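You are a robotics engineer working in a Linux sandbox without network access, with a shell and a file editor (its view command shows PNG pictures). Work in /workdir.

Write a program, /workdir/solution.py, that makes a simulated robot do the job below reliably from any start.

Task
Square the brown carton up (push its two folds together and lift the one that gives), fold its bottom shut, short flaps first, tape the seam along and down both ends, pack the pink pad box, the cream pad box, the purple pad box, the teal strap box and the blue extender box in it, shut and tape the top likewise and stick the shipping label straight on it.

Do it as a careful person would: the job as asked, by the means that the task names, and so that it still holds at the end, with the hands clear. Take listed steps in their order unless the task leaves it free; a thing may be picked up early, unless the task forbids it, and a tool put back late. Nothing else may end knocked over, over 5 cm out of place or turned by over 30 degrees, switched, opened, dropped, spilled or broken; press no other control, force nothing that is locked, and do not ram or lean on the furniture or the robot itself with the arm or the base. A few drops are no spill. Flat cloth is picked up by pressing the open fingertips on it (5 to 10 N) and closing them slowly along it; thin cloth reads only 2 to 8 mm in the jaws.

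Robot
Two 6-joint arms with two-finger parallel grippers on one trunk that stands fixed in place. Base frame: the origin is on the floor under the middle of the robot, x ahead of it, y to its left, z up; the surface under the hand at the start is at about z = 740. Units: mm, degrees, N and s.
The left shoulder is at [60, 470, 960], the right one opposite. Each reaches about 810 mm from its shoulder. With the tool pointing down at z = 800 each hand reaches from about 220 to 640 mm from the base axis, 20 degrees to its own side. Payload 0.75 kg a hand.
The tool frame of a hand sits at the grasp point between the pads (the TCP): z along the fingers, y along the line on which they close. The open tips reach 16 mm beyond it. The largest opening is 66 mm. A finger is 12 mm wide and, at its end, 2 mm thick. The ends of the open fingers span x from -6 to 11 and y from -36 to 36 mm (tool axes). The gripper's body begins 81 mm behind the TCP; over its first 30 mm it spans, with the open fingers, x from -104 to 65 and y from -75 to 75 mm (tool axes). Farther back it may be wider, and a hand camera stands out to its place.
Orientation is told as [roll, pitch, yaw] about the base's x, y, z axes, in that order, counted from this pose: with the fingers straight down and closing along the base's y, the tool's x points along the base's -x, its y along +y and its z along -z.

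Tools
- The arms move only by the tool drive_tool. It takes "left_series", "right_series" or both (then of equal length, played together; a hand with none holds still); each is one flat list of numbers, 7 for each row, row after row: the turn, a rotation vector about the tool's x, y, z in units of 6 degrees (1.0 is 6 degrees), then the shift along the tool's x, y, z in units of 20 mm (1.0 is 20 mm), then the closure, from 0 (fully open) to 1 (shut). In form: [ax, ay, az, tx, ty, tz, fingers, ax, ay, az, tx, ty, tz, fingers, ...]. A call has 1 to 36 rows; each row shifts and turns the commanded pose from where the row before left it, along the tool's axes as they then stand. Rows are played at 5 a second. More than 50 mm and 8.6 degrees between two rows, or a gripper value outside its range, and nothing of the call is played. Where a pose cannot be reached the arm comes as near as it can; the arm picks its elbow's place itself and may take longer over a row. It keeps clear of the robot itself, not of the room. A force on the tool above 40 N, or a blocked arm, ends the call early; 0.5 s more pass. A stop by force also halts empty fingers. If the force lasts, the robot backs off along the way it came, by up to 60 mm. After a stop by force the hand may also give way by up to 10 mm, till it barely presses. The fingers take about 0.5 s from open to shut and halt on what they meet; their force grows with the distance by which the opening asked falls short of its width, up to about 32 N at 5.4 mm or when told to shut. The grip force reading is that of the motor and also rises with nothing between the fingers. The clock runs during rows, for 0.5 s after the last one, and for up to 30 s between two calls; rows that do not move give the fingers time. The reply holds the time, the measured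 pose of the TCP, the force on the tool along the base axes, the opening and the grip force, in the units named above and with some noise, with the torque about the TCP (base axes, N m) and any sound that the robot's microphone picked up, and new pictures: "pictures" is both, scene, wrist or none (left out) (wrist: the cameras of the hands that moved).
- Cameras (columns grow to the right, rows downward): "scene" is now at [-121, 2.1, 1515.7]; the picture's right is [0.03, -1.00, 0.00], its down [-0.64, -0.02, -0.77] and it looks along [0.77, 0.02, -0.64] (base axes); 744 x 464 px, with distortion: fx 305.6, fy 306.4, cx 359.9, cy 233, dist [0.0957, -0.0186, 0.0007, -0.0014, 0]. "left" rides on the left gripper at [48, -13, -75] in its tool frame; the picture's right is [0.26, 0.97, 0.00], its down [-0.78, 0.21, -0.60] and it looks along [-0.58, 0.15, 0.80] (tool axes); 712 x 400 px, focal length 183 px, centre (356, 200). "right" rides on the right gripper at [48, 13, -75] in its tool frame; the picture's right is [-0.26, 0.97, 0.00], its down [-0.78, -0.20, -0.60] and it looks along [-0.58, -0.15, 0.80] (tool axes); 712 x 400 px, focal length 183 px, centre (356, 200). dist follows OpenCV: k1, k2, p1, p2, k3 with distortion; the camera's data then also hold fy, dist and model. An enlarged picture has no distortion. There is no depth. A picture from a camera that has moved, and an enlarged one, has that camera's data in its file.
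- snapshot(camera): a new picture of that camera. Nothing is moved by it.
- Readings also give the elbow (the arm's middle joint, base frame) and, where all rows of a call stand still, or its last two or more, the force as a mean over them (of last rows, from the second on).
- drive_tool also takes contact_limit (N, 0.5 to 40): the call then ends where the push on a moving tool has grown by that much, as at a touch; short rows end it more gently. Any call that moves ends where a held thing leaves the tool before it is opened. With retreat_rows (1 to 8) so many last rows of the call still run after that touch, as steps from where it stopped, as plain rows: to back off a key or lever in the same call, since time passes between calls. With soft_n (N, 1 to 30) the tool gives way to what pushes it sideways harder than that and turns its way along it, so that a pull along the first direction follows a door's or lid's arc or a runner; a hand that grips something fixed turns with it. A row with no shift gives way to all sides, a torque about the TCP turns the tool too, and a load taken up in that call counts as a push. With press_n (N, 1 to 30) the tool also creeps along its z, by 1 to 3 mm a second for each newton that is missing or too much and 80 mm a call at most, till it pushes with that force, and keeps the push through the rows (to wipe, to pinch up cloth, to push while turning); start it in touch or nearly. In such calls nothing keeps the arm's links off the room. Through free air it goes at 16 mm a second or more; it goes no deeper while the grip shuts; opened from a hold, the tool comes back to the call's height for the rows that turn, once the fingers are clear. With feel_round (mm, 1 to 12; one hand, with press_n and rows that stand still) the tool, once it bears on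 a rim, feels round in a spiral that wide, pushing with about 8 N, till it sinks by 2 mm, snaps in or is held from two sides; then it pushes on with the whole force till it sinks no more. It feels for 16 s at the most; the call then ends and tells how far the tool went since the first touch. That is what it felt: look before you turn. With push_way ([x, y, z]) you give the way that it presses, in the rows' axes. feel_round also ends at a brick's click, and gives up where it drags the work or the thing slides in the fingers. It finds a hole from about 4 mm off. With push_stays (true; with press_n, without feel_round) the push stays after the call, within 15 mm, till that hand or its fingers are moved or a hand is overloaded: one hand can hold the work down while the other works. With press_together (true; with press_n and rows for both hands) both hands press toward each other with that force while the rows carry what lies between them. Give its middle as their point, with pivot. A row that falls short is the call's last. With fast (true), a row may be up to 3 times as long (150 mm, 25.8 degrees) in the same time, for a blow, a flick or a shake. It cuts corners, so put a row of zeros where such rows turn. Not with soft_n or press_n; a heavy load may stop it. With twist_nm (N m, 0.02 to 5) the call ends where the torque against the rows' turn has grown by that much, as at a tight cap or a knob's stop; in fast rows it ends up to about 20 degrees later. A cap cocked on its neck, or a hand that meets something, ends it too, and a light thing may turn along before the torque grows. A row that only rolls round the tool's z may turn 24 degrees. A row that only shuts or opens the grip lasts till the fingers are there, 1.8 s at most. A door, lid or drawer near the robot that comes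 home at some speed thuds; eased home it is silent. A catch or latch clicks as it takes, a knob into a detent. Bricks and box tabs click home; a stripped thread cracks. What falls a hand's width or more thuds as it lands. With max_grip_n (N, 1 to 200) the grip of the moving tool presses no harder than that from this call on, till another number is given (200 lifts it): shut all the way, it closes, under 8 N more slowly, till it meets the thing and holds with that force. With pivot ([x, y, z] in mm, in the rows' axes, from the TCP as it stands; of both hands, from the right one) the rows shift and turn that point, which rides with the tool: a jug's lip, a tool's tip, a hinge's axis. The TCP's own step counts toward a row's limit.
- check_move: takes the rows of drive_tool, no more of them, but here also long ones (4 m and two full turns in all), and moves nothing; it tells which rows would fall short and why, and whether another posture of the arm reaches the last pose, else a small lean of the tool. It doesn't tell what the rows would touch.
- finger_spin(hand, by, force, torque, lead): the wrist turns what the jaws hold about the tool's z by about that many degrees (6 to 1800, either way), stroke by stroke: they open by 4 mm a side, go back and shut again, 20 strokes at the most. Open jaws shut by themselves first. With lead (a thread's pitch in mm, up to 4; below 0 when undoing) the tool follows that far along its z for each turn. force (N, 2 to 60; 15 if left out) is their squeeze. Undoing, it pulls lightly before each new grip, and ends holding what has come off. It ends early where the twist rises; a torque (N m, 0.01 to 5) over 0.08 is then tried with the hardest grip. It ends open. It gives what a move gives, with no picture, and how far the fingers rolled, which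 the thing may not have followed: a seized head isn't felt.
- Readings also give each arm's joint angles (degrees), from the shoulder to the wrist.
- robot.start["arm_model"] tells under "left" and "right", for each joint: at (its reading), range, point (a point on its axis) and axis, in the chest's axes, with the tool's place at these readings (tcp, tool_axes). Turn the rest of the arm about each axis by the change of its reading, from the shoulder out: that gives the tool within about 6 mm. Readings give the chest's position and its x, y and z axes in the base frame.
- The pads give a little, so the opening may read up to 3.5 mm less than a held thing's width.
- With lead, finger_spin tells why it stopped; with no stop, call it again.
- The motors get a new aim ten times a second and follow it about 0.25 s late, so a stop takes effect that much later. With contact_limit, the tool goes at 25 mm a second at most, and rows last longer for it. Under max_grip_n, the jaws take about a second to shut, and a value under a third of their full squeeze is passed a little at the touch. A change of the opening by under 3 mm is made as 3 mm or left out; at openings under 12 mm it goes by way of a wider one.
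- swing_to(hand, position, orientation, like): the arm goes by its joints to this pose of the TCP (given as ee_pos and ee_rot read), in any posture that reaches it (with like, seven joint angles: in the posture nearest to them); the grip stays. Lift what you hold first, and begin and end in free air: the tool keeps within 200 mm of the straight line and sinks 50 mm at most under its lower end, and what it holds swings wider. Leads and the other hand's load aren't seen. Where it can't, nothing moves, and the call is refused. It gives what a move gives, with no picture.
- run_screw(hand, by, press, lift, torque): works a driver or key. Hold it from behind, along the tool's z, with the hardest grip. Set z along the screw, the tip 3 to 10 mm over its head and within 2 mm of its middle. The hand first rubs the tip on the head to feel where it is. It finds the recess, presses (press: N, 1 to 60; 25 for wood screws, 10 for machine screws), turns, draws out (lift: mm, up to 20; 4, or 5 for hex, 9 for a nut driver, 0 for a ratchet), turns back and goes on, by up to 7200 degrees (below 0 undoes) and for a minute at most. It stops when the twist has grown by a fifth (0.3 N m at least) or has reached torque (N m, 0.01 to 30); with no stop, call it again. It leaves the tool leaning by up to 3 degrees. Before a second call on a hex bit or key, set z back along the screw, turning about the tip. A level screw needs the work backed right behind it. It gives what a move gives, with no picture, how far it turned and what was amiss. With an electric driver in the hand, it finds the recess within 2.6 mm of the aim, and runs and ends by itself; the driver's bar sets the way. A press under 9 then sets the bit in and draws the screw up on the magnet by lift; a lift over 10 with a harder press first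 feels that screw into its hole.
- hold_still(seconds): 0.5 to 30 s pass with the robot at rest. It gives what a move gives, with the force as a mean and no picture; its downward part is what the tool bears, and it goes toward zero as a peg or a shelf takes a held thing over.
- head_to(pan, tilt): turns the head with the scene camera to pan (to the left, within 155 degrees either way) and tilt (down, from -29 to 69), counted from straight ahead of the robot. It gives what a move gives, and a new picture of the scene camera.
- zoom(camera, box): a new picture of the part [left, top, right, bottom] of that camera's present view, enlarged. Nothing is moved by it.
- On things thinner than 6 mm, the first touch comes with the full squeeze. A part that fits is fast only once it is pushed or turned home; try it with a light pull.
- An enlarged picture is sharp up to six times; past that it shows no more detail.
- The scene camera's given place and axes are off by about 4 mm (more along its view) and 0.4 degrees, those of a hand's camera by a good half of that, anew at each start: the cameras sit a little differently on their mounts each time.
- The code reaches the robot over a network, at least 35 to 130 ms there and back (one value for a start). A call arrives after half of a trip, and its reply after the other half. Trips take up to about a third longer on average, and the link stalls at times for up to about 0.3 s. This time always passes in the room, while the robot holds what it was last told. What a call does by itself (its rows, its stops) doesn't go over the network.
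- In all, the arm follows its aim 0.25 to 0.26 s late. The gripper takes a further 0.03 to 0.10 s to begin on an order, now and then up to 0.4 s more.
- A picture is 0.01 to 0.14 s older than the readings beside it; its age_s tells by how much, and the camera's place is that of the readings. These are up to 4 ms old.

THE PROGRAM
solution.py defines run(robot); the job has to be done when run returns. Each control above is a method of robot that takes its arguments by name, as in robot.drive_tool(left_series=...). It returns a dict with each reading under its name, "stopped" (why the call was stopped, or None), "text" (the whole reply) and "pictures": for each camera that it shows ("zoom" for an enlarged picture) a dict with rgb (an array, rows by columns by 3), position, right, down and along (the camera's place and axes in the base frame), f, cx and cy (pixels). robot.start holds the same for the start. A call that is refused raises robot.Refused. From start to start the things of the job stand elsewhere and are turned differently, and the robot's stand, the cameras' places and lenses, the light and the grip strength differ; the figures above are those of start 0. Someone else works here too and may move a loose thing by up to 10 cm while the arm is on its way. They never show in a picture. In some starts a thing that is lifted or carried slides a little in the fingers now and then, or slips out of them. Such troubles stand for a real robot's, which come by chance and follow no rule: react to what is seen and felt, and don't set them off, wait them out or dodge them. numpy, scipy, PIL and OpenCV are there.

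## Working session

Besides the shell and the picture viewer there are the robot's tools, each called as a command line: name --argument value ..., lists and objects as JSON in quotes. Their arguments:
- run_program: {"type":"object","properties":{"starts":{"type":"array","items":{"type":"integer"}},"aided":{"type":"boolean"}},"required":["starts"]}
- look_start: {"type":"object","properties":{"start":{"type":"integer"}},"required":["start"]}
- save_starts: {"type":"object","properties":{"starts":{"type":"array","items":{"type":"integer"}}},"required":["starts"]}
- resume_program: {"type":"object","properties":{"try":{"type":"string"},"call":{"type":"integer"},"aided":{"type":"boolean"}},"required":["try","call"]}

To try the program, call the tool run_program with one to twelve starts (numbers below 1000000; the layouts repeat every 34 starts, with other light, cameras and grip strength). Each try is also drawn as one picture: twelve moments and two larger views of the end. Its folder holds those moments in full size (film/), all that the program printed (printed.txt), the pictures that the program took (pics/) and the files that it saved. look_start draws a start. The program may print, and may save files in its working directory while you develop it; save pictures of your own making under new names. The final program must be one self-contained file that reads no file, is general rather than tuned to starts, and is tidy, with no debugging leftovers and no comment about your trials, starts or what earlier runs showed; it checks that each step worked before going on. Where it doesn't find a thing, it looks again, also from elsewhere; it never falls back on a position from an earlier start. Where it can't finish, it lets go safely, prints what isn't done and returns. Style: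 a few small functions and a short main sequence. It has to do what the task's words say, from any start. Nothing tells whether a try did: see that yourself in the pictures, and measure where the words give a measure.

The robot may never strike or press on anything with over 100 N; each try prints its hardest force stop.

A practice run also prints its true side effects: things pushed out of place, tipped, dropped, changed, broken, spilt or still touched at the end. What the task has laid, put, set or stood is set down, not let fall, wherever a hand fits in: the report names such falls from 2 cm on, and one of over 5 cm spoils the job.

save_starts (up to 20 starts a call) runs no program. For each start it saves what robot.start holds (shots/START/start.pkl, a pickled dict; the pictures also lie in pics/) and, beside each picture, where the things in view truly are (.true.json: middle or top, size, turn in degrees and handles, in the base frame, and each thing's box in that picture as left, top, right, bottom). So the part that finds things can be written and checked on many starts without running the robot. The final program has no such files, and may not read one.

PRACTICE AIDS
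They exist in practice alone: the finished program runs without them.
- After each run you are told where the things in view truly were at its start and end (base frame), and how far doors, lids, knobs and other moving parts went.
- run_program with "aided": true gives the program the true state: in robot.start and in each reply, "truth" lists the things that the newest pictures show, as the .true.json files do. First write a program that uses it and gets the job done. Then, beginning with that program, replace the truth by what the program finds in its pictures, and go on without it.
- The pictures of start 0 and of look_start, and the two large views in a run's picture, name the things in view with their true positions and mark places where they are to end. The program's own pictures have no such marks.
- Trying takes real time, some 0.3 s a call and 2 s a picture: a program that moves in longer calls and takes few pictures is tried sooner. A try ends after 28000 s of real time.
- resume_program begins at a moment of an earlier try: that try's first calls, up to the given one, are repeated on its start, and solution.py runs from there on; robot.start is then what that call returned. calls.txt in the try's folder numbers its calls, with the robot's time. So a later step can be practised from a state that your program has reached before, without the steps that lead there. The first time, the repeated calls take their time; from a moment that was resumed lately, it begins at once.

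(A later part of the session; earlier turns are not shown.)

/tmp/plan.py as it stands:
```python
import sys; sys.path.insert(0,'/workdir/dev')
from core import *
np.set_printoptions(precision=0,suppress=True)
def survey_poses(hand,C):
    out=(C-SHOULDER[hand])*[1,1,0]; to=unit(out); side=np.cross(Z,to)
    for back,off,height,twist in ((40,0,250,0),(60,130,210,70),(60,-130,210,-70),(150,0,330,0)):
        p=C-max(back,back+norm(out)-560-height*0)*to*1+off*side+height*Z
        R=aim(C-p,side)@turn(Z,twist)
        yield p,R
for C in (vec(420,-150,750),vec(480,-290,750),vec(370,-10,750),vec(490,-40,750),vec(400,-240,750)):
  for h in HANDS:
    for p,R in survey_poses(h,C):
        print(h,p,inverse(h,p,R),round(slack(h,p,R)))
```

```bash
cd /workdir && cat dev/plan.py
```

```text
# ---------------------------------------------------------------- poses of the hands

HAND = np.vstack([block((-6, 8), (-36, 36), (16,)), block((-15, 15), (-44, 44), (-20,)), block((-30, 30), (-58, 58), (-55,)),
                  block((-35, 35), (-75, -38, 0, 38, 75), (-81, -105)), block((65,), (-27, 0, 27), (-63, -92)),
                  block((-104,), (-23, 23), (-100, -138)), block((-35, 35), (-35, 35), (-150, -200))])  # its corners, fingers open
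HOLD = 16.0  # the newtons with which the left hand keeps the carton in place
SLIDE = 95.0  # how far the carton is taken away from the goods while its walls rise
SLOTS = {"pink": (62, 7), "cream": (0, 4), "purple": (-62, 7), "teal": (31, 45), "blue": (-31, 45)}  # along the carton, and above the table
ROLLER = vec(104, -60, 0)  # the tape gun's roller, from the middle of the roll
GUN_GRIP = vec(-76, -27, -2), aim(vec(sin(34), 0, -cos(34)), Y)  # the hand, from there
GUN_HUNG = GUN_GRIP[0], turn(Y, -6) @ GUN_GRIP[1]  # the same, once the gun has sagged in the jaws


def tip(p, R, *closure):
    """The pose that puts the fingertips at p."""
    return (p - 16 * R[:, 2], R, *closure)


def raised(pose, by):
    return (pose[0] + by * Z, *pose[1:])


def on_flat(hand, flat, up):
    """Shut fingertips on this hand's part of the flat carton, leaning toward their shoulder as far as their reach needs."""
    middle, R = frame(flat, TABLE + up)
    p = middle + R @ (vec(-115, -85, 11) if hand == "left" else vec(110, 0, 13.5))
    out = (p - SHOULDER[hand]) * vec(1, 1, 0)
    lean = np.interp(norm(out), [480, 680], [0, 33])
    return tip(p + 8 * sin(lean) * Z, turn(Z, heading(out)) @ aim(vec(sin(lean), 0, -cos(lean)), Y), SHUT)


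def behind_fold(flat, angle, slide=0.0, up=0.0):
    """The left fingertips behind the carton's left fold, leaning away from the wall that rises there and toward their shoulder."""
    (middle, R), tilt = frame(flat), np.interp(angle, [64, 90], [22, 50])
    axes = turn(Z, np.clip(-70 - flat[2], 0, 25)) @ aim(vec(sin(tilt), 0, -cos(tilt)), Y)
    return tip(middle + R @ vec(slide - 220, -10, up), R @ axes, SHUT)


def at_fold(flat, angle, press, slide=0.0):
    """The right fingertips pressed on the carton's right fold, which has risen by angle."""
    (middle, R), share = frame(flat), np.interp(angle, [50, 90], [0, 1])
    tilt = 12 - 37 * share
    p = vec(33 + slide, -10, -1) + (170 - press) * vec(cos(angle), 0, sin(angle)) - 8 * share * vec(sin(tilt - 18), 0, cos(tilt - 18))
    return tip(middle + R @ p, R @ aim(vec(-sin(tilt), 0, -cos(tilt)), -Y), SHUT)


def clasp(hand, middle, R, swing, gap):
    """Open fingertips on this hand's end wall. R's x runs to the right end; swing leans the hand from straight down toward R's y."""
    inward = R[:, 0] * (1 if hand == "left" else -1)
    along = R @ vec(0, sin(swing), -cos(swing))
    z, x = sin(83) * inward + cos(83) * along, sin(83) * along - cos(83) * inward
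    return tip(middle - (LONG + 2 + gap) * inward, aim(z, np.cross(z, x)), opening(44))


def own_end(hand, R):
    """The carton's axes as this hand sees them, with x running inward from its end."""
    return R if hand == "left" else R @ turn(Z, 180)


def short_flap(hand, rim, R, angle):
    """Shut fingertips that have pushed this hand's short flap in by that angle."""
    R, lean = own_end(hand, R), np.interp(angle, [0, 90, 130], [45, 40, 30])
    touch = vec(3.5 - LONG, 0, -4) + turn(Y, angle) @ vec(-6, 0, 55)
    return tip(rim + R @ touch, R @ aim(vec(sin(lean), 0, -cos(lean)), Y), SHUT)


def long_flap(hand, rim, R, angle, inset, height, *closure):
    """Fingertips on both faces of a long flap (the left hand's is the near one) that is turned in by angle."""
    R, flap = own_end(hand, R), turn(X, -angle)
    p = vec(inset - LONG, 3.5 - WIDE, 0) + flap @ vec(0, -1.75, height)
    return tip(rim + R @ p, R @ flap @ aim(vec(1, 0, -1), Y), *closure)


def far_flap(rim, R, angle, press=0.0):
    """The right hand's shut fingertips on the middle of the far flap, which they have pushed in by angle."""
    touch = vec(0, WIDE - 3.5, -press) + turn(X, angle) @ vec(0, 8, 58)
    share = np.interp(angle, [40, 90], [0, 1])
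    return tip(rim + R @ touch, R @ turn(X, -10 * share) @ turn(Y, 40 - 12 * share) @ aim(-Z, -Y), SHUT)


def near_flap(rim, R, angle, inset=62.0):
    """The left hand's open fingers, nearly level. One has pushed the near flap in by angle; at 90 they span the seam."""
    touch = vec(inset - LONG, 36.5 - WIDE, 8) + turn(X, -angle) @ vec(0, -3.5, 52)
    return tip(rim + R @ touch, R @ turn(Z, 22) @ aim(vec(cos(24), 0, -sin(24)), Y), OPEN)


def beyond_seam(rim, R):
    """The left hand's fingertips on the far flap, clear of the tape gun's way."""
    return tip(rim + R @ vec(-84, 68, 8), R @ turn(Z, -31) @ aim(vec(cos(24), 0, -sin(24)), Y), opening(18))


def on_gun(place, grip=GUN_GRIP):
    """The hand on the handle of the tape gun that lies at this place."""
    middle, R = frame(place, TABLE + GUN_LEVEL)
    return middle + R @ grip[0], R @ grip[1]


def gun_on(rim, R, along, height, lean, grip):
    """The hand's pose when the gun's roller is at this place over the seam and its handle leans to the left by lean."""
    axes = R @ turn(Y, -lean) @ np.column_stack([-Z, X, -Y])
    return rim + R @ vec(along, 0, height) + axes @ (grip[0] - ROLLER), axes @ grip[1]


def on_box(name, place, foot, lean=20, tilt=0):
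    """Fingertips on the long sides of a box that stands so high off the table. They point along its heading by lean."""
    top, R = frame(place, TABLE + foot + GOODS[name][2])
    return tip(top + R @ vec(8, 0, -16), R @ turn(X, tilt) @ aim(vec(sin(lean), 0, -cos(lean)), Y))


def in_slot(name, carton_place, up=0.0):
    """The right hand with a box so far over its place in the carton, leaning so as to keep clear of the flaps."""
    along, foot = SLOTS[name]
    place = carton_place + turn(Z, carton_place[2]) @ vec(along, np.interp(up, [20, 80], [12, 18]), 90)
    return on_box(name, place, foot + up + abs(along) / 12, 20, -along / 5)


def on_label(place, level, along, up, tilt, gap=0.0):
    """Fingers above and below the near end of a label, pointing along it and down by tilt. The lower tip is at along and up."""
    middle, R = frame(place, level)
    axes = R @ aim(vec(cos(tilt), 0, -sin(tilt)), Z)
    return tip(middle + R @ vec(along, 0, up) + gap / 2 * axes[:, 1], axes, opening(gap))


def on_top(place, along, up):
    """The right hand's open fingertips side by side on the label that lies at this place on the carton."""
    middle, R = frame(place, TABLE + UNDER["top"] + 2 * DEEP + 3.5)
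    return tip(middle + R @ vec(along, 0, up), R @ aim(-Z, -Y), opening(46))


# ---------------------------------------------------------------- choosing places

STAND = 182.0  # the x at which the robot's own base plate ends
BULK = {"stand": [block((0, STAND + 10), (-700, 700), (40, 103))], "goods board": cuboid(*BOARD),
        "label": [block((-57, 80), (-70, 70), (0, 75))],
        "tape gun": [block((-54, 54), (-22, 22), (0, 58)), block((-38, 38), (-38, 38), (0, 58)), block((-22, 22), (-54, 54), (0, 58)),
                     block((-190, -40), (-38, -16), (0, 46)), block((40, 117), (-73, -25), (0, 58))],
        **{name: cuboid(*size, 8) for name, size in GOODS.items()}}


def room(points, bulks):
    """The least distance from some points to some blocks, each given with its place."""
    least = np.inf
    for solids, place in bulks:
        origin, R = frame(place)
        local = (points - origin) @ R
        for solid in solids:
            outside = np.maximum(solid.min(0) - local, local - solid.max(0))
            least = min(least, (np.linalg.norm(np.maximum(outside, 0), axis=1) + np.minimum(outside.max(1), 0)).min())
    return least


def in_the_way(rig, *but):
    return [(BULK[name], place) for name, place in {**rig.places, "stand": vec(0, 0, 0)}.items() if name in BULK and name not in but]


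def corners_of(*poses, fingers=66):
    hand = HAND - (HAND[:, 2:] > -60) * np.sign(HAND) * vec(0, 33 - fingers / 2, 0)
    return np.vstack([hand @ pose[1].T + pose[0] for pose in poses])


def footprint(place, half_length, half_width):
    xs, ys = np.linspace(-half_length, half_length, 13), np.linspace(-half_width, half_width, 9)
    return placed([np.vstack([block(xs, ys[[0, -1]], (4,)), block(xs[[0, -1]], ys, (4,))])], *place)[0]


def best(candidates, margins, enough=np.inf):
    """The candidate whose least margin is the greatest, or the first one with enough of it."""
    found = -np.inf, None
    for candidate in candidates:
        least = np.inf
        for margin in margins(candidate):
            least = min(least, margin)
            if least <= found[0]:
                break
        else:
            found = least, candidate
            if least >= enough:
                break
    note(f"  best {found[0]:.0f} {found[1]}")
    return found[1]


def squaring_place(rig, flat):
    """The nearest place from which both hands get at the flat carton's folds, with the left arm stiff against the push."""
    def margins(place):
        lefts, right = [behind_fold(place, 0), behind_fold(place, 76, SLIDE, 10), behind_fold(place, 90, SLIDE, 10)], at_fold(place, 2, -13)
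        yield 52 - heading(lefts[0][0] - SHOULDER["left"]) + place[2]
        yield comfort("left", lefts) * 0.7
        yield footprint(place, 140, DEEP)[:, 0].min() - rig.edge + 8
        yield footprint(place, 206, 137)[:, 0].min() - STAND
        yield room(corners_of(*lefts, fingers=0), in_the_way(rig)) + 3
        yield room(corners_of(right, fingers=0), in_the_way(rig))
        yield room(footprint(place, 206, 137), in_the_way(rig)) + 3
        yield room(footprint((flat + place) / 2, 206, 137), in_the_way(rig)) + 10

    turns = np.arange(0, max(1, -78 - flat[2]), 7)
    shifts = sorted(block(range(-60, 61, 10), range(-100, 21, 20), turns), key=lambda shift: norm(shift * vec(1, 1, 2)))
    return best([flat + turn(Z, flat[2]) @ shift for shift in shifts], margins, 8)


def gun_margins(place, height, gun):
    """How far the carton is from the tape gun, and from the hand that takes it."""
    yield room(footprint(place, LONG, WIDE), [(BULK["tape gun"], gun)]) / 2
    yield room(corners_of(on_gun(gun), fingers=45), [(cuboid(2 * LONG, 2 * WIDE, height), place)]) / 2


def closing_margins(rig, place, height):
    """How well both hands can fold and tape the flaps of a carton of this height, and fetch the gun past it."""
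    rim, R = frame(place, TABLE + height)
    yield (footprint(place, LONG, WIDE)[:, 0].min() - rig.edge + 40) / 2
    yield room(footprint(place, LONG, WIDE) + 40 * Z, in_the_way(rig)) / 2
    yield room(footprint(place, LONG, WIDE), in_the_way(rig)) / 2
    yield comfort("right", [gun_on(rim, R, *at, GUN_HUNG) for at in ((-LONG - 30, 0, 46), (LONG + 28, -34, 10))])
    yield comfort("left", [beyond_seam(rim, R)])
    yield from gun_margins(place, height, rig.places["tape gun"])
    for hand in HANDS:
        last = [near_flap(rim, R, 0), near_flap(rim, R, 90)] if hand == "left" else [far_flap(rim, R, 25), far_flap(rim, R, 90)]
        yield comfort(hand, last + [short_flap(hand, rim, R, 105), long_flap(hand, rim, R, 0, 40, 100), long_flap(hand, rim, R, 50, 40, 0)])


def clasp_margins(rig, place, before, after):
    """How well both hands get at the end walls, and turn with them, between two holds: each across the carton and above the table."""
    middle, R = frame(place)
    for hand in HANDS:
        poses = [clasp(hand, middle + R @ vec(0, across, height + up), R, swing, gap)
                 for (across, height), swing, gap, up in ((before, 90, 25, 0), (after, 0, -8, 0), (after, 0, 8, 0), (after, 0, 20, 35))]
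        yield room(corners_of(*poses), in_the_way(rig))
        yield max(ease(hand, poses, flipped) for flipped in (False, True)) + 5


def work_place(margins):
    """The best place for closing the carton, allowing for the way it creeps while its flaps are folded."""
    return best(block(range(300, 441, 20), range(-80, -281, -20), range(-55, -91, -5)), margins) + vec(8, 0, 3)


def bottom_up_place(rig):
    def margins(place):
        yield from closing_margins(rig, place, 2 * DEEP + FLAP)
        yield from clasp_margins(rig, place, (-50, DEEP + FLAP + 15), (55, DEEP + FLAP))

    return work_place(margins)


def upright_place(rig):
    def margins(place):
        yield from closing_margins(rig, place, 2 * DEEP + 3.5)
        yield from gun_margins(place, 2 * DEEP + 7, rig.gun_home)
        yield comfort("right", [in_slot(name, place, up) for name in ("pink", "purple") for up in (0, 215)])
        yield from clasp_margins(rig, place, (-34, WIDE + 55), (55, DEEP + 37))

    return work_place(margins)


def grasp_margins(rig, hand, name, place, lean):
    """How well a hand gets at a box that stands at this place."""
    pose = on_box(name, place, foot_at(rig, place), lean)
    yield room(corners_of(pose), in_the_way(rig, name, "goods board") + [(carton(3.5, FLAP), rig.places["carton"])]) + 5
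    yield comfort(hand, [pose, raised(pose, 70)])


def grasp_choice(rig, hand, name, leans):
    """A box's place, headed away from the end that suits a hand best, the lean for it and how well that does."""
    margins = lambda choice: grasp_margins(rig, hand, name, *choice)
    choice = best([(rig.places[name] + end * Z, lean) for lean in leans for end in (0, 180)], margins, 10)
    return (*choice, min(margins(choice)))


def relay_place(rig, name, lean):
    """Where the left hand can set a box down for the right one: on the table or well on the board."""
    others = in_the_way(rig, name, "goods board") + [(carton(3.5, FLAP), rig.places["carton"])]

    def margins(place):
        rim = footprint(place, *np.divide(GOODS[name][:2], 2))
        yield place[0] - rig.edge - 25
        yield room(footprint(place, GOODS[name][0] / 2, 40) + 20 * Z, others)
        yield board_margin(rig, place) - 25 if foot_at(rig, place) else room(rim, [(BULK["goods board"], rig.places["goods board"])]) + 8
        yield from grasp_margins(rig, "right", name, place, 20)
        yield from grasp_margins(rig, "left", name, place, lean)

    return best(sorted(block(range(260, 521, 15), range(-120, 121, 15), range(-60, 61, 20)), key=lambda place: norm(place - vec(310, 20, 20))), margins, 20)


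def board_margin(rig, place):
    """How far a place lies inside the goods board."""
    middle, R = frame(rig.places["goods board"])
    return (np.divide(BOARD[:2], 2) - np.abs((frame(place)[0] - middle) @ R)[:2]).min()


def foot_at(rig, place):
    return BOARD[2] * (board_margin(rig, place) > 0)


def label_tilt(rig):
    """The flattest tilt at which the right hand gets at the label past the carton."""
    def margins(tilt):
        poses = [on_label(rig.places["label"], TABLE + LABEL_LEVEL, along, -6, tilt, 36) for along in (-68, -43)]
        yield room(corners_of(*poses, fingers=36), in_the_way(rig, "label") + [(carton(3.5, 3.5), rig.places["carton"])])
        yield comfort("right", poses)

    return best(range(25, 70, 5), margins, 12)
```

```bash
cd /workdir && sed -n 1,300p dev/steps.py
```

```text
# ---------------------------------------------------------------- handling the carton

def still_there(rig, name):
    """Looks once more just before a thing is touched."""
    place = rig.places[name]
    if apart(place, find(rig, name, free=())) > 10:
        raise Failed(f"the {name} has been moved")


def tips(arm):
    return arm.pose[0] + 16 * arm.pose[1][:, 2]


def both(rig, *poses):
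    """The ways of both arms through poses that are given as functions of the hand."""
    return {arm: [pose(hand) for pose in poses] for hand, arm in rig.arms.items()}


def slide_flat_carton(rig):
    """Slides the flat carton under the fingertips to where both hands get at its folds."""
    on = lambda place, up: lambda hand: on_flat(hand, place, up)
    flat = find(rig, "flat carton")
    goal = squaring_place(rig, flat)
    for _ in range(3):
        if apart(flat, goal) < 9:
            break
        rig.enter(both(rig, on(flat, 40), on(goal, 0)))
        still_there(rig, "flat carton")
        rig.move(both(rig, *(on(place, -5) for place in np.linspace(flat, goal, 6))), step=10)
        rig.show("  slid " + state(rig))
        rig.settle(rig.left, rig.right, within=3, ways=vec(1, 1, 0, 0, 0, 0))
        rig.show("  slid " + state(rig))
        rig.left.trim = rig.right.trim = np.zeros(6)
        rig.move(both(rig, on(goal, -5), on(goal, 50)), step=15)
        park(rig, *HANDS)
        flat = find(rig, "flat carton")
    return flat


def part_folds(rig, flat):
    """Feels for the table at both folds, pushes these together and lifts the right one. Returns where the carton then lies."""
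    left, right, along = rig.left, rig.right, frame(flat)[1][:, 0]
    up, lag = ((2, 23), (0, 23), (3.5, 20), (-1.5, 27), (2, 28))[rig.attempt]
    beside = at_fold(flat, 2, -16)
    still_there(rig, "flat carton")
    rig.move({left: [behind_fold(flat, 2, 0, 10)], right: [raised(beside, 5)]}, step=5)
    rig.settle(left, right, tries=2)
    rig.press_in(lambda depth: {left: behind_fold(flat, 2, 0, -depth)}, range(-2, 9, 2), 5)
    rig.press_in(lambda depth: {right: raised(beside, -depth)}, range(4, 15, 2), 4)
    up += right.pose[0][2] - beside[0][2]
    rig.show(f"  stands {up:.1f}")
    lifted = lambda angle, press: raised(at_fold(flat, angle, press), up)
    rig.go(right, lifted(2, -16))
    press = rig.press_in(lambda depth: {right: lifted(2, depth)}, range(0, 58, 3), lag)
    shift = (tips(right) - frame(flat)[0]) @ along - 203
    rig.show(f"squeezed {press} {shift:.1f} " + state(rig))
    flat = flat + shift * along
    way = [lifted(angle, np.interp(angle, [8, 25, 40], [press + shift, 4, 0])) for angle in (*range(3, 10), *np.arange(10, 51, 2.5))]
    rig.play({right: way})
    with suppress(Failed):
        if find_opened(rig, flat)[1] > 25:
            return flat
    rig.play({right: [at_fold(flat, angle, 0) for angle in range(48, 3, -4)]})
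    raise Failed("the carton has not opened")


def raise_walls(rig, flat, angle, slide):
    """Lifts the right fold from this angle on, and leans the walls over till their creases keep them upright."""
    left, right, along = rig.left, rig.right, frame(flat)[1][:, 0]
    rig.enter({left: [behind_fold(flat, angle, 0, 50), behind_fold(flat, angle), behind_fold(flat, 90, slide)],
               right: [raised(at_fold(flat, angle, -16), 50), *(at_fold(flat, a, 0, slide * (a > 50)) for a in (angle, 90, 135))]})
    rig.move({left: [behind_fold(flat, angle, 0, 22)], right: [raised(at_fold(flat, angle, -16), 16)]}, step=20)
    rig.settle(left, right)
    if angle < 8:
        pushed = part_folds(rig, flat)
        flat, slide = pushed, slide + (flat - pushed) @ along
    else:
        rig.move({left: [behind_fold(flat, angle, 0, 2)], right: [at_fold(flat, angle, -16)]}, step=5)
        rig.go(right, *(at_fold(flat, a, np.interp(a, [25, 40], [8, 0])) for a in np.linspace(angle, max(angle, 50), 12)), step=6)
    angles = np.linspace(max(angle, 50), 90, 24)
    shares = np.interp(angles, [50, 76], [0, 1])
    rig.play({left: [behind_fold(flat, a, slide * s + 4 * min(1, 5 * s), min(12, 120 * s)) for a, s in zip(angles, shares)],
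              right: [at_fold(flat, a, 0, slide * s) for a, s in zip([*angles, 92, 94], [*shares, 1, 1])]})
    rig.show(f"  upright {state(rig)}")
    press = rig.press_in(lambda depth: {right: at_fold(flat, 95, depth, slide)}, range(2, 15, 2), 8)
    rig.shift(left, 120 * Z - 60 * along)
    rig.leave(left)
    rig.play({right: [at_fold(flat, a, press, slide) for a in range(98, 138, 3)]})
    rig.show(f"  over {state(rig)}", right)
    rig.call("hold_still", seconds=8)
    rig.play({right: [at_fold(flat, a, np.interp(a, [80, 92, 98], [-9, 0, press]), slide) for a in range(137, 79, -3)]})
    rig.shift(right, 50 * Z + 50 * along)


def square_up(rig):
    """Raises the walls, from wherever they are, unless they stand square."""
    def look():
        park(rig, *HANDS)
        rig.places["carton"], angle = find_opened(rig, rig.places.get("carton", rig.places["flat carton"]))
        return rig.places["carton"], angle

    place, angle = look()
    if angle < 8:
        rig.places["flat carton"] = place
        raise_walls(rig, slide_flat_carton(rig), 2, SLIDE)
    elif abs(angle - 90) > 7:
        raise_walls(rig, place + turn(Z, place[2]) @ X * 85 * (1 - cos(angle)), min(angle, 88), SLIDE * (angle < 50) / 2)
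    if abs(look()[1] - 90) > 7:
        raise Failed("the carton does not stay square")


def true_up(rig, place):
    """Shifts the clasping hands past each other till the carton, which stands on its open flaps, has no skew."""
    shape = lambda v: placed([solid + np.outer(solid[:, 1], X) * sin(v[3]) for solid in carton(FLAP, FLAP)], *v[:3])
    for _ in range(4):
        target = Target(rig.zoom(np.vstack(shape([*place, 0]))), "card")
        (*place, skew), match = fit([target], shape, [*place, 0], [10, 10, 5, 5], (25, 15, 8, 4))
        note(f"  skew {vec(*place, skew)} {match} {state(rig)}")
        if abs(skew) < 1.2:
            break
        across = turn(Z, place[2]) @ Y * LONG * sin(np.clip(skew, -6, 6))
        rig.move({arm: [(arm.goal[0] + across * side, arm.goal[1])] for arm, side in ((rig.left, 1), (rig.right, -1))}, step=3)


def tumble(rig, before, after, end, heights, touch):
    """Clasps the carton by its end walls, rolls it away from the robot and sets it down at the place end.

    heights are those of its walls' middle before and after; touch is where it is held, from that middle.
    """
    rolled = recognise(rig, (before, after), (rig.places["carton"] + end) / 2, 110 + apart(rig.places["carton"], end) / 2) == after
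    start = find(rig, after if rolled else before, rig.places["carton"])
    if rolled and apart(start, end) < 25:
        return

    def held(share, lift, gap):
        angle = 90 if rolled else 90 * share
        height = heights[0] * cos(angle) + heights[1] * sin(angle) + lift
        middle, R = frame(start + (end - start) * min(1, 2 * share), TABLE + height)
        return {arm: clasp(arm.hand, middle + R @ turn(X, -angle) @ touch, R, 90 - angle, gap) for arm in rig.arms.values()}

    each = lambda *rows: {arm: [row[arm] for row in rows] for arm in rig.arms.values()}
    rig.enter(each(held(0, 0, 25), *(held(share, 25, -8) for share in np.linspace(0, 1, 5)), held(1, 0, 8)))
    still_there(rig, after if rolled else before)
    rig.settle(rig.left, rig.right, within=3)
    gap = -rig.press_in(lambda depth: held(0, 0, -depth), range(0, 17, 2), 15)
    steps = [(0, 8), (0, 16), *((share, 25) for share in np.linspace(0, 1, 25)), *((1, lift) for lift in (15, 10, 6, 3, 0, -2))]
    rig.play(each(*(held(*step, gap) for step in steps)))
    rig.show(f"  down {state(rig)}")
    if "bottom open" in after:
        true_up(rig, end)
    back = lambda arm, by, up: (arm.goal[0] - own_end(arm.hand, frame(end)[1]) @ X * (by - gap) + up * Z, arm.goal[1])
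    rig.move({arm: [back(arm, 8, 0), back(arm, 20, 35)] for arm in rig.arms.values()}, step=5)
    park(rig, *HANDS)
    rig.places["carton"] = find(rig, after, end, 60)


def turn_bottom_up(rig):
    tumble(rig, "lying carton", "carton with its bottom open", bottom_up_place(rig), (WIDE, DEEP + FLAP), 55 * Z)


# ---------------------------------------------------------------- folding and taping

def pinch_long_flaps(rig, rim, R):
    """Folds in the short flaps, then takes the long ones low down, which keeps the short ones under, and starts them."""
    short = lambda angle: lambda hand: short_flap(hand, rim, R, angle)
    long = lambda angle, up, *closure: lambda hand: long_flap(hand, rim, R, angle, 40, up, *closure)
    rig.play(both(rig, *map(short, range(-20, 106, 8))))
    rig.call("hold_still", seconds=5)
    note("  short " + state(rig))
    rig.move(both(rig, short(30), lambda hand: raised(short(30)(hand), 70), long(0, 110, OPEN), long(0, 50)), step=20)
    rig.move(both(rig, long(0, 50, opening(16)), long(0, 0)), step=8)
    rig.settle(rig.left, rig.right, within=2.5)
    rig.play(both(rig, *[long(0, 0, SHUT)] * 3, *(long(angle, 0) for angle in range(0, 51, 5))))
    rig.call("hold_still", seconds=2)
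    note("  rolled " + state(rig))


def leave_long_flap(rig, arm, rim, R):
    rig.go(arm, long_flap(arm.hand, rim, R, 24, 40, 0))
    rig.grip(arm, opening(24))
    rig.go(arm, long_flap(arm.hand, rim, R, 22, 35, 45), step=10)
    rig.go(arm, long_flap(arm.hand, rim, R, 22, -35, 80), step=15)


def find_rim(rig, side, state, *args, **options):
    """The middle of the carton's rim and its axes, with this side up and its flaps in this state."""
    place = rig.places["carton"] = find(rig, f"carton with its {side} {state}", rig.places["carton"], *args, **options)
    return frame(place, TABLE + UNDER[side] + 2 * DEEP)


def fold_flaps(rig, side):
    """Folds the short flaps in, then the long ones, and leaves the left hand on these."""
    left, right = rig.left, rig.right
    rim, R = find_rim(rig, side, "open")
    ways = {arm: [*(short_flap(arm.hand, rim, R, a) for a in (-25, 105)),
                  *(long_flap(arm.hand, rim, R, a, 40, up) for a, up in ((0, 110), (0, 0), (50, 0)))] for arm in (left, right)}
    ways[right] += [far_flap(rim, R, 0), far_flap(rim, R, 90)]
    rig.enter(ways)
    still_there(rig, f"carton with its {side} open")
    pinch_long_flaps(rig, rim, R)
    leave_long_flap(rig, right, rim, R)
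    rig.go(right, raised(right.goal, 45), raised(far_flap(rim, R, 5), 60), far_flap(rim, R, 5), step=20)
    note("  behind " + state(rig))
    rig.go(right, *(far_flap(rim, R, angle) for angle in range(12, 91, 6)), far_flap(rim, R, 90, 18), step=7)
    note("  far " + state(rig))
    leave_long_flap(rig, left, rim, R)
    rim, R = find_rim(rig, side, "ajar", 50, 16, free=())
    rig.swing(left, *near_flap(rim, R, 10, -35)[:2], (False, True))
    rig.grip(left, OPEN)
    rig.go(left, near_flap(rim, R, 10), step=15)
    note("  round " + state(rig))
    rig.go(left, *(near_flap(rim, R, angle) for angle in range(18, 91, 6)), step=7)
    rig.bear(left, HOLD)
    rig.shift(right, 60 * Z)
    park(rig, "right")


def hold_shut(rig, side):
    """Leaves the left hand holding all four flaps down; those that have been folded before need only a push."""
    state = recognise(rig, [f"carton with its {side} {state}" for state in ("open", "loose", "shut")], rig.places["carton"]).split()[-1]
    if state == "open":
        return fold_flaps(rig, side)
    pose = near_flap(*find_rim(rig, side, state), 90)
    rig.enter({rig.left: [raised(pose, 75), pose]})
    rig.go(rig.left, pose, step=6)
    rig.bear(rig.left, HOLD)


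def held_gun(arm, grip):
    """The pose of the gun in this hand."""
    p, R = arm.pose
    return p - R @ grip[1].T @ grip[0], R @ grip[1].T


def measure_grip(rig, grip, spread):
    """How the gun truly sits in the right hand, from its red parts."""
    def slipped(v):
        return grip[0] + v[:3], spin(v[3:]) @ grip[1]

    shape = lambda v: moved(gun_parts(), *held_gun(rig.right, slipped(v)))
    target = Target(rig.zoom(np.vstack(shape(np.zeros(6))), margin=0.4), "red")
    for pivot in (0, 15, -15, 30, 45):
        values, (match,) = fit([target], shape, vec(0, 0, 0, 0, pivot, 0), spread, (45, 30, 15, 8, 4))
        note(f"  grip {values} {match:.2f}")
        if match > 0.5 and 12 < rig.right.width < 30:
            return slipped(values)
    raise Failed("the tape gun is not in the hand")


def take_gun(rig):
    """Picks up the tape gun by its handle. Returns how it sits in the hand."""
    right, place = rig.right, find(rig, "tape gun", free=("right",))
    pose = on_gun(place)
    rig.enter({right: [(*raised(pose, 70), opening(46)), pose, raised(pose, 260)]})
    still_there(rig, "tape gun")
    rig.go(right, raised(pose, 40), step=15)
    rig.settle(right)
    rig.go(right, pose, step=8)
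    rig.settle(right)
    rig.take(right, on_gun(place, GUN_HUNG))
    rig.gun_home = place if rig.gun_home is None else rig.gun_home
    rig.go(right, raised(pose, 40), step=5)
    rig.go(right, raised(pose, 260), step=15)
    note("  lifted", gunlog(rig))
    return measure_grip(rig, GUN_GRIP, [5, 1.5, 3, 2, 8, 2])


def roll_gun(rig, rim, R, grip, stops, step=5):
    """Takes the roller through these stops, steering it back onto the seam at each. Returns what was heard."""
    right, heard = rig.right, []
    for at in stops:
        try:
            heard += rig.go(right, gun_on(rim + np.interp(at[0], [-110, 0], [9, 6]) * R[:, 1], R, *at, grip), step=step)
        except Failed:
            if right.width < 12:
                raise
        astray = right.miss.reshape(2, 3) @ R * [[0, 1, 0], [1, 0, 1]]
        right.trim = np.clip(right.trim + 0.7 * (astray @ R.T).ravel(), -15, 15)
        note(f"  roll {vec(*at).round()}", gunlog(rig, rim, R, grip))
    return heard


def follow(rig, side):
    """The carton's rim, seen anew unless the hands hide too much of it."""
    with suppress(Failed):
        find_rim(rig, side, "shut", 30, 8, free=())
    note("  follow", rig.places["carton"], thing(rig, "inside top"))
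    return frame(rig.places["carton"], TABLE + UNDER[side] + 2 * DEEP)


def hold_beyond_seam(rig, rim, R):
    """Moves the left hand out of the gun's way, and lets it bear on the carton again."""
    left, pose = rig.left, beyond_seam(rim, R)
    rig.bear(left, 0)
    rig.shift(left, 50 * Z)
    rig.swing(left, *raised(pose, 50)[:2], (False, True))
    rig.go(left, raised(pose, 8), step=15)
    rig.go(left, pose, step=4)
```

```bash
cd /workdir && sed -n 300,580p dev/steps.py; cat dev/dbg.py
```

```text
    rig.go(left, pose, step=4)
    with suppress(Failed):
        rig.bear(left, HOLD)
    rig.show("  bears " + state(rig), left)


def run_tape(rig, side, grip):
    """Rolls the tape up the right end, along the seam and down the left end, and cuts it there."""
    right = rig.right
    roll = lambda *stops, step=5: roll_gun(rig, rim, R, grip, stops, step)
    rim, R = follow(rig, side)
    roll((LONG + 28, -32, 10), step=15)
    rig.settle(right)
    roll(*((LONG - 15, height, 10) for height in (-32, -19, -6)), step=3)
    roll((LONG + 5, 6, 10), (LONG - 4, 22, 12))
    rim, R = follow(rig, side)
    roll((105, 18, 12), (103, 9, 12), (101, 3, 12), (98, -2, 12), (75, -2, 12), (50, -2, 12))
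    hold_beyond_seam(rig, rim, R)
    rim, R = follow(rig, side)
    roll(*((x, -2, 12) for x in range(20, -116, -27)), (-LONG - 12, -2, 25), (-LONG - 30, -4, 46))
    rig.settle(right, within=3)
    for at in (11 - LONG, -4, 46), (11 - LONG, -18, 46), (11 - LONG, -32, 46), (-LONG, -38, 36), (-LONG, -38, 26):
        if "snap" in roll(at, step=3):
            break
    roll((-LONG - 40, -30, 36), (-LONG - 40, 70, 30), (LONG + 45, 110, 20), step=15)


def taped(view, rim, R, xs, zs):
    """Whether the seam is of a warmer colour than the card beside it at all these places."""
    warm = lambda *ys: view.sample(tints(view.colour)[1], view.project(rim + block(xs, ys, zs) @ R.T))
    note("  warm", view.camera, np.round([warm(-7, 7).min(), warm(-7, 7).max(), np.median(warm(-50, 50))], 2).astype(str))
    return warm(-7, 7).min() > np.median(warm(-50, 50)) + 0.25


def check_tape(rig, side):
    """Looks at the seam from above, and at each end from the hand on that side."""
    rim, R = find_rim(rig, side, "shut")
    whole = taped(rig.zoom(rim + block((-LONG, LONG), (-55, 55), (0,)) @ R.T), rim, R, range(-110, 111, 20), (3.5,))
    for arm, end in (rig.left, -1), (rig.right, 1):
        wall, eye = rim + R @ vec(end * LONG, 0, -25), rim + R @ vec(end * (LONG + 100), -20, 100)
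        rig.swing(arm, eye, aim(wall - eye, -end * R[:, 1]), (False, True))
        rig.grip(arm, OPEN)
        whole &= taped(rig.snap(arm.hand), rim, R, (end * LONG,), (-10, -22, -32))
        park(rig, arm.hand)
    if not whole:
        raise Failed("the tape does not stick all along")


def put_gun(rig, place):
    """Lays the tape gun down at this place."""
    right, pose = rig.right, on_gun(place, GUN_HUNG)
    rig.enter({right: [raised(pose, 220), pose]})
    pose = on_gun(place, measure_grip(rig, GUN_HUNG, [5, 1.5, 3, 2, 8, 2]))
    rig.go(right, raised(pose, 25), step=15)
    rig.settle(right)
    rig.go(right, raised(pose, -3), step=5)
    note("  down", gunlog(rig), thing(rig, "tape gun"))
    rig.release(right, 46)
    rig.shift(right, 70 * Z)
    park(rig, "right")
    find(rig, "tape gun", place, 60, free=("right",))


def tape_seam(rig, side):
    """Takes the gun and tapes the seam that the left hand holds shut."""
    rim, R = find_rim(rig, side, "shut", 40, 8, free=("right",))
    grip = take_gun(rig)
    stroke = (LONG + 40, 40, 10), (LONG + 28, -32, 10), (-100, 12, 12), (-LONG - 15, 0, 45), (-LONG - 15, -30, 45)
    rig.enter({rig.right: [gun_on(rim, R, *at, grip) for at in stroke]})
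    run_tape(rig, side, measure_grip(rig, grip, [5, 1.5, 0.4, 1, 8, 2]))


def close(rig, side):
    """Folds and tapes one side. Until the top is done, the gun is laid where it is out of the way."""
    hold_shut(rig, side)
    rig.show("held " + state(rig)); ck("held_" + side)
    attempt(rig, tape_seam, side, hands=("right",), tries=3)
    rig.bear(rig.left, 0)
    park(rig, "left")
    put_gun(rig, rig.gun_home if side == "top" else vec(480, min(rig.gun_home[1], -560), 5))
    check_tape(rig, side)


def lay_on_side(rig):
    tumble(rig, "carton with its bottom shut", "lying taped carton", upright_place(rig), (DEEP + FLAP, WIDE), vec(0, -50, 15))


def stand_upright(rig):
    tumble(rig, "lying taped carton", "carton with its top open", upright_place(rig), (WIDE, DEEP + 3.5), vec(0, -34, 55))


# ---------------------------------------------------------------- packing

def check_held(arm, name):
    if abs(arm.width - GOODS[name][1]) > 6:
        raise Failed(f"the {name} box is not in the hand")


def take_box(rig, arm, name, place, lean):
    """Takes a box by its long sides, after a last look from the hand."""
    foot = foot_at(rig, place)
    pose = on_box(name, place, foot, lean)
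    rig.enter({arm: [(pose[0] - 105 * pose[1][:, 2], pose[1], OPEN), pose]})
    seen, quality = locate(rig.snap(arm.hand), name, place, 25, 8, cuboid(*GOODS[name], foot))
    note("  seen", seen, thing(rig, name))
    if quality < SURE or apart(seen, place) > 25:
        raise Failed(f"the {name} box has been moved")
    pose = on_box(name, seen, foot, lean)
    for up in (35, 21):
        rig.go(arm, raised(pose, up), step=12)
        rig.settle(arm)
    rig.go(arm, raised(pose, 6), step=4)
    rig.show("  astride", arm)
    if arm.miss[2] < -6:
        raise Failed(f"a finger has landed on the {name} box")
    rig.go(arm, pose, step=4)
    rig.settle(arm, within=2.5, tries=1)
    rig.show("  at box", arm)
    rig.take(arm, pose, 14)
    check_held(arm, name)
    rig.go(arm, raised(pose, 60), step=10)
    rig.leave(arm)
    check_held(arm, name)


def put_box(rig, arm, name, above, high):
    """Takes the held box down through the poses above(height), from high up, and lets it go."""
    rig.enter({arm: [above(high), above(0)]})
    rig.settle(arm)
    check_held(arm, name)
    rig.go(arm, *(above(up) for up in (80, 15) if up < high), step=12)
    rig.settle(arm, within=2.5, tries=1)
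    rig.go(arm, above(0), step=4)
    rig.show(f"  put {thing(rig, name)} {state(rig)}", arm)
    check_held(arm, name)
    rig.release(arm, GOODS[name][1] + 9)
    rig.go(arm, *(above(up) for up in (20, 80, high) if up <= high), step=12)


def pack(rig, name):
    """Puts a box in the carton with the right hand; the left one first brings it within its reach."""
    find(rig, name)
    place, lean, margin = grasp_choice(rig, "right", name, [20])
    if margin < 5:
        place, lean, _ = grasp_choice(rig, "left", name, [20, 30, 10, 40])
        spot = relay_place(rig, name, lean)
        take_box(rig, rig.left, name, place, lean)
        put_box(rig, rig.left, name, lambda up: on_box(name, spot, foot_at(rig, spot) + up, lean), 80)
        park(rig, "left")
        place = find(rig, name, spot, 40, 16)
    take_box(rig, rig.right, name, place, 20)
    carton_place = find(rig, "carton with its top open", rig.places["carton"], free=())
    rig.places["carton"] = carton_place
    put_box(rig, rig.right, name, lambda up: in_slot(name, carton_place, up), 215)
    del rig.places[name]
    note("  packed", thing(rig, name), state(rig))
    park(rig, "right")


# ---------------------------------------------------------------- labelling

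def hanging_label(arm, values):
    """The label in this hand: how it is shifted and turned between the fingers, and how far it droops."""
    along, across, twist, droop = values
    stiff = block((-38, 38), (0, 0.5), (-38, 0))
    limp = block((-38, 38), (0, 0.5), (0, 76)) @ turn(X, droop).T
    p, R = arm.pose
    return moved([stiff, limp], p + R @ vec(across, 0, 35 + along), R @ turn(Y, twist))


def take_label(rig):
    """Pinches the label's free end and draws it off the feeder."""
    right, place = rig.right, find(rig, "label")
    tilt = label_tilt(rig)
    at = lambda along, up, gap: on_label(place, TABLE + LABEL_LEVEL, along, up, tilt, gap)
    rig.enter({right: [at(-70, 25, 36), at(-43, -6, 36)]})
    still_there(rig, "label")
    rig.go(right, at(-68, -6, 36), step=10)
    rig.settle(right)
    rig.go(right, at(-43, -6, 36), step=4)
    rig.settle(right, within=2.5, tries=1)
    rig.grip(right, SHUT)
    rig.go(right, at(-50, 30, 0), at(-65, 90, 0), step=5)
    note("  label", tilt, thing(rig, "label"))


def lay_label(rig, rim, R):
    """Lays the held label lengthwise on the near flap, far end first, and slips the fingers off it."""
    right, spot = rig.right, rig.places["carton"] + R @ vec(0, -42, 180)
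    at = lambda along, up, gap=0: on_label(spot, rim[2] + 3.5, along, up, 25, gap)
    rig.enter({right: [at(-15, 90), at(-38, 0), at(-100, 0)]})
    rig.settle(right)
    expected = vec(0, 0, 0, 15)
    target = Target(rig.zoom(np.vstack(hanging_label(right, expected)), margin=0.5), "white")
    values, (match,) = fit([target], lambda v: hanging_label(right, v), expected, [6, 5, 6, 5], (45, 25, 12, 6, 4))
    note(f"  hanging {values} {match:.2f}", thing(rig, "shipping"))
    if match < 0.45:
        raise Failed("the label is not in the hand")
    slip = turn(Y, -values[2])
    held = lambda p, axes, closure: (p + axes @ (35 * Z - slip @ vec(values[1], 0, 35 + values[0])), axes @ slip, closure)
    rig.go(right, held(*at(-15, 75)))
    rig.settle(right)
    rig.go(right, held(*at(-15, 55)), held(*at(-29, 30)), held(*at(-38, 5)), step=4)
    rig.grip(right, opening(10))
    rig.go(right, held(*at(-85, 5, 10)), step=3)
    rig.go(right, held(*at(-110, 60, 10)), step=10)
    park(rig, "right")


def stick_label(rig):
    rim, R = find_rim(rig, "top", "shut")
    take_label(rig)
    lay_label(rig, rim, R)


def press_label(rig):
    """Presses the label down from end to end, and checks that it sits straight."""
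    _, R = find_rim(rig, "top", "shut")
    place = find(rig, "stuck label", rig.places["carton"] + R @ vec(0, -42, 0), 60, 24)
    dabs = [on_top(place, along, up) for along in (0, -24, -48, 24, 48) for up in (12, -3, -7, -7, 12)]
    rig.enter({rig.right: [raised(dabs[0], 20), *dabs]})
    rig.settle(rig.right)
    rig.go(rig.right, *dabs, step=7)
    rig.show(f"  pressed {thing(rig, 'shipping')} {state(rig)}", rig.right)
    park(rig, "right")
    find_rim(rig, "top", "shut")
    skew = find(rig, "stuck label", place, 40, 16)[2] - rig.places["carton"][2]
    note("  skew", skew)
    if abs(skew) > 6:
        print(f"The label sits {abs(skew):.0f} degrees askew.")


# ---------------------------------------------------------------- the job

def let_go(rig, hands=HANDS):
    """Takes the hands away, after setting down what they hold where they took it."""
    for arm in map(rig.arms.get, hands):
        arm.load = 0
        with suppress(Failed):
            if arm.source is not None and arm.width > 10:
                rig.enter({arm: [raised(arm.source, 60), arm.source]})
                rig.go(arm, arm.source, step=6)
        for back in (15, 10):
            with suppress(Failed):
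                rig.release(arm, min(66, arm.width + 10))
                rig.go(arm, raised((arm.pose[0] - back * arm.pose[1][:, 2], arm.pose[1]), 20), step=10)
    for hand in hands * 2:
        with suppress(Failed):
            park(rig, hand)


def attempt(rig, step, *args, hands=HANDS, tries=5):
    """Does a step; where it fails, lets go and begins it again."""
    for rig.attempt in range(tries):
        try:
            return step(rig, *args)
        except Failed as failure:
            print(f"{step.__name__}: {failure}")
            note("FAILED", step.__name__, failure, state(rig)); rig.show("  where"); rig.snap("scene")
            let_go(rig, hands)
    raise Failed(f"{step.__name__} did not work")


JOB = [(calibrate,), (survey,), (square_up,), (turn_bottom_up,), (close, "bottom"), (lay_on_side,), (stand_upright,),
       *((pack, name) for name in GOODS), (close, "top"), (stick_label,), (press_label,)]


def run(robot):
    rig = Rig(robot)
    for done, step in enumerate(JOB):
        try:
            attempt(rig, *step)
        except Failed as failure:
            print(f"Stopped, as {failure}. Not done:", ", ".join(" ".join([step.__name__, *args]) for step, *args in JOB[done:]))
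            return


import json, time, pickle, traceback
np.set_printoptions(precision=1,suppress=True,linewidth=200)
G=None
def note(*a):
    with open('log.txt','a') as f: print(f"[{G.n if G else 0}]",*a,file=f)
class DRig(Rig):
    def __init__(s,robot):
        s.n=0; s.truth={}; s.seen=[]; s.reply=robot.start; s.took(robot.start); super().__init__(robot)
    def took(s,r):
        if 'truth' in r: s.seen=[t['name'] for t in r['truth']]
        for t in r.get('truth',[]): s.truth[t['name']]=t
    def call(s,name,**kw):
        s.n+=1
        try: r=super().call(name,**kw)
        except Failed as e:
            s.n-=1; note('REFUSED',name,str(e)[:300]); raise
        s.took(r)
        if 'left_ee_pos' in r:
            s.reply=r
            if name in('drive_tool','hold_still','swing_to') and not r['stopped']:
                with open('kp.txt','a') as f:
                    for h,a in s.arms.items():
                        if h+'_series' in kw or kw.get('hand')==h: print(h,name,*np.round(np.r_[inverse(h,*a.told,a.flipped),inverse(h,*a.read,a.flipped),a.force,r[h+'_torque']],3).tolist(),file=f)
            extra=[l[:260] for l in r['text'].split('\n') if not l.startswith(('clock','left_','right_','chest','head pan','stops so far','left joints','right joints'))]
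            if extra and name!='head_to': note('  !',name,extra)
        return r
    def show(s,tag,*arms):
        note(f"{tag}",*[f"{a.hand[0].upper()} p{a.pose[0]} e{a.pose[0]-a.goal[0]} er{rotvec(a.pose[1]@a.goal[1].T)} F{a.force.round()} w{a.width}" for a in arms or s.arms.values()])
    def peek(s,P,half=250):
        return s.zoom([P+half*d for d in (Y,-Y)],margin=0)
def state(g):
    T=g.truth; c=T.get('brown carton',{})
    return ' '.join(map(str,['C' if 'brown carton' in g.seen else 'C(old)',c.get('centre'),c.get('yaw'),'tilt',c.get('tilt'),*[f"{n[13:].replace(' flap','').replace('bottom','b').replace('top','t').replace(' ','.')}={T[n]['now']:.0f}" for n in sorted(g.seen) if 'now' in T[n] and (abs(T[n]['now'])>3 or 'wall' in n)]]))
def thing(g,key):
    return ' '.join(('' if n in g.seen else 'OLD ')+f"{t['centre']} yaw {t.get('yaw')} tilt {t.get('tilt')}" for n,t in g.truth.items() if key in n)
def savepic(name,rgb): cv2.imwrite(name,np.ascontiguousarray(rgb[:,:,::-1]))
def ck(name,**st):
    g=G
    d={k:v for k,v in g.__dict__.items() if k not in('robot','arms','left','right','scene','reply')}
    d['reply']={k:v for k,v in g.reply.items() if k!='pictures'}
    d['_arms']={h:dict(a.__dict__) for h,a in g.arms.items()}
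    d['_scene']={k:v for k,v in g.scene.__dict__.items() if k not in('rgb','colour')}; d['_shape']=g.scene.rgb.shape
    pickle.dump((d,st),open(f'ck_{name}.pkl','wb')); open(f'ck_{name}.txt','w').write(f"{g.n} {g.reply['clock']}")
    note(f"CK {name} t={g.reply['clock']}",state(g))
def restore(robot):
    import base64,zlib
    d,st=pickle.loads(zlib.decompress(base64.b64decode(CK[min(CK,key=lambda t:abs(t-robot.start["clock"]))])))
    g=DRig.__new__(DRig); DRig.__init__(g,robot); arms=g.arms; g.__dict__.update(d)
    for h in HANDS: arms[h].__dict__.update(d['_arms'][h])
    g.scene=View.__new__(View); g.scene.__dict__.update(d['_scene']); g.scene.rgb=np.zeros(d['_shape'],np.uint8)
    return g,st
def run(robot):
    global G
    G,st=restore(robot) if CK else (DRig(robot),{})
    env=globals(); env.update(st); env.update(g=G,rig=G,robot=robot)
    try: exec(CODE,env)
    except Exception as e:
        note('EXC',traceback.format_exc()[-900:]); print('EXC',repr(e)[:200]); G.show('at exc'); note(state(G))
        try: G.snap('scene')
        except Exception: pass

def gunlog(g,rim=None,R=None,grip=None):
    if 'red tape gun' not in g.truth: return f'w {g.right.width} F {norm(g.right.force):.0f} miss {g.right.miss[:3]@R if rim is not None else 0}'
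    A=g.right; T=g.truth['red tape gun']; O,ax=held_gun(A,grip or GUN_GRIP)
    c,h=np.array(T['centre']),np.array(T['handles'][0]); d=unit(c-h); n=unit(np.cross(d,ax[:,1])); a=turn(n,-10.6)@d; b=np.cross(n,a)
    s=f"pivot {np.degrees(np.arcsin(a@ax[:,2])):.1f} O-err {ax.T@(c+37*a+8.5*b-O)} w {A.width} {'' if 'red tape gun' in g.seen else 'OLD'}"
    if rim is None: return s
    C=g.truth['brown carton']
    return f"w {A.width} true {(R.T@(c+141*a-51.5*b-rim)).round()} mine {(R.T@(O+ax@ROLLER-rim)).round()} F {norm(A.force):.0f} C {C['centre'][:2]} {C['yaw']}"
def away(g,rim,R,grip):
    p,Q=gun_on(rim,R,-LONG-45,-30,40,grip); g.go(g.right,(p,Q),gun_on(rim,R,-LONG-45,70,30,grip),gun_on(rim,R,LONG,110,10,grip),step=15)
def inspect(g,rim,R):
    g.shift(g.left,70*Z); w=rim+R@vec(-LONG,0,-25); p=w+R@vec(-120,0,70)
    g.swing(g.left,p,aim(w-p,R[:,1])@turn(Y,20),(False,True)); v=g.snap('left')
    g.zoom([w+R@vec(0,a,b) for a in(-90,90) for b in(-60,50)],v)


def job(g,first=0,last=99):
    names=[(a[0] if a else f.__name__) for f,*a in JOB]
    first=names.index(first) if isinstance(first,str) else first; last=names.index(last) if isinstance(last,str) else last
    for name,step in list(zip(names,JOB))[first:last+1]:
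        attempt(g,*step); ck(name)
        if name in('blue','press_label'): g.peek(frame(g.places['carton'])[0]+100*Z,190)
    note('JOB END')
def inspect_r(g,rim,R):
    w=rim+R@vec(LONG,0,-25); p=w+R@vec(90,-30,130)
    g.swing(g.right,p,aim(w-p,-R[:,1])@turn(Y,20),(False,True)); v=g.snap('right')
    g.zoom([w+R@vec(0,a,b) for a in(-90,90) for b in(-60,50)],v)
```

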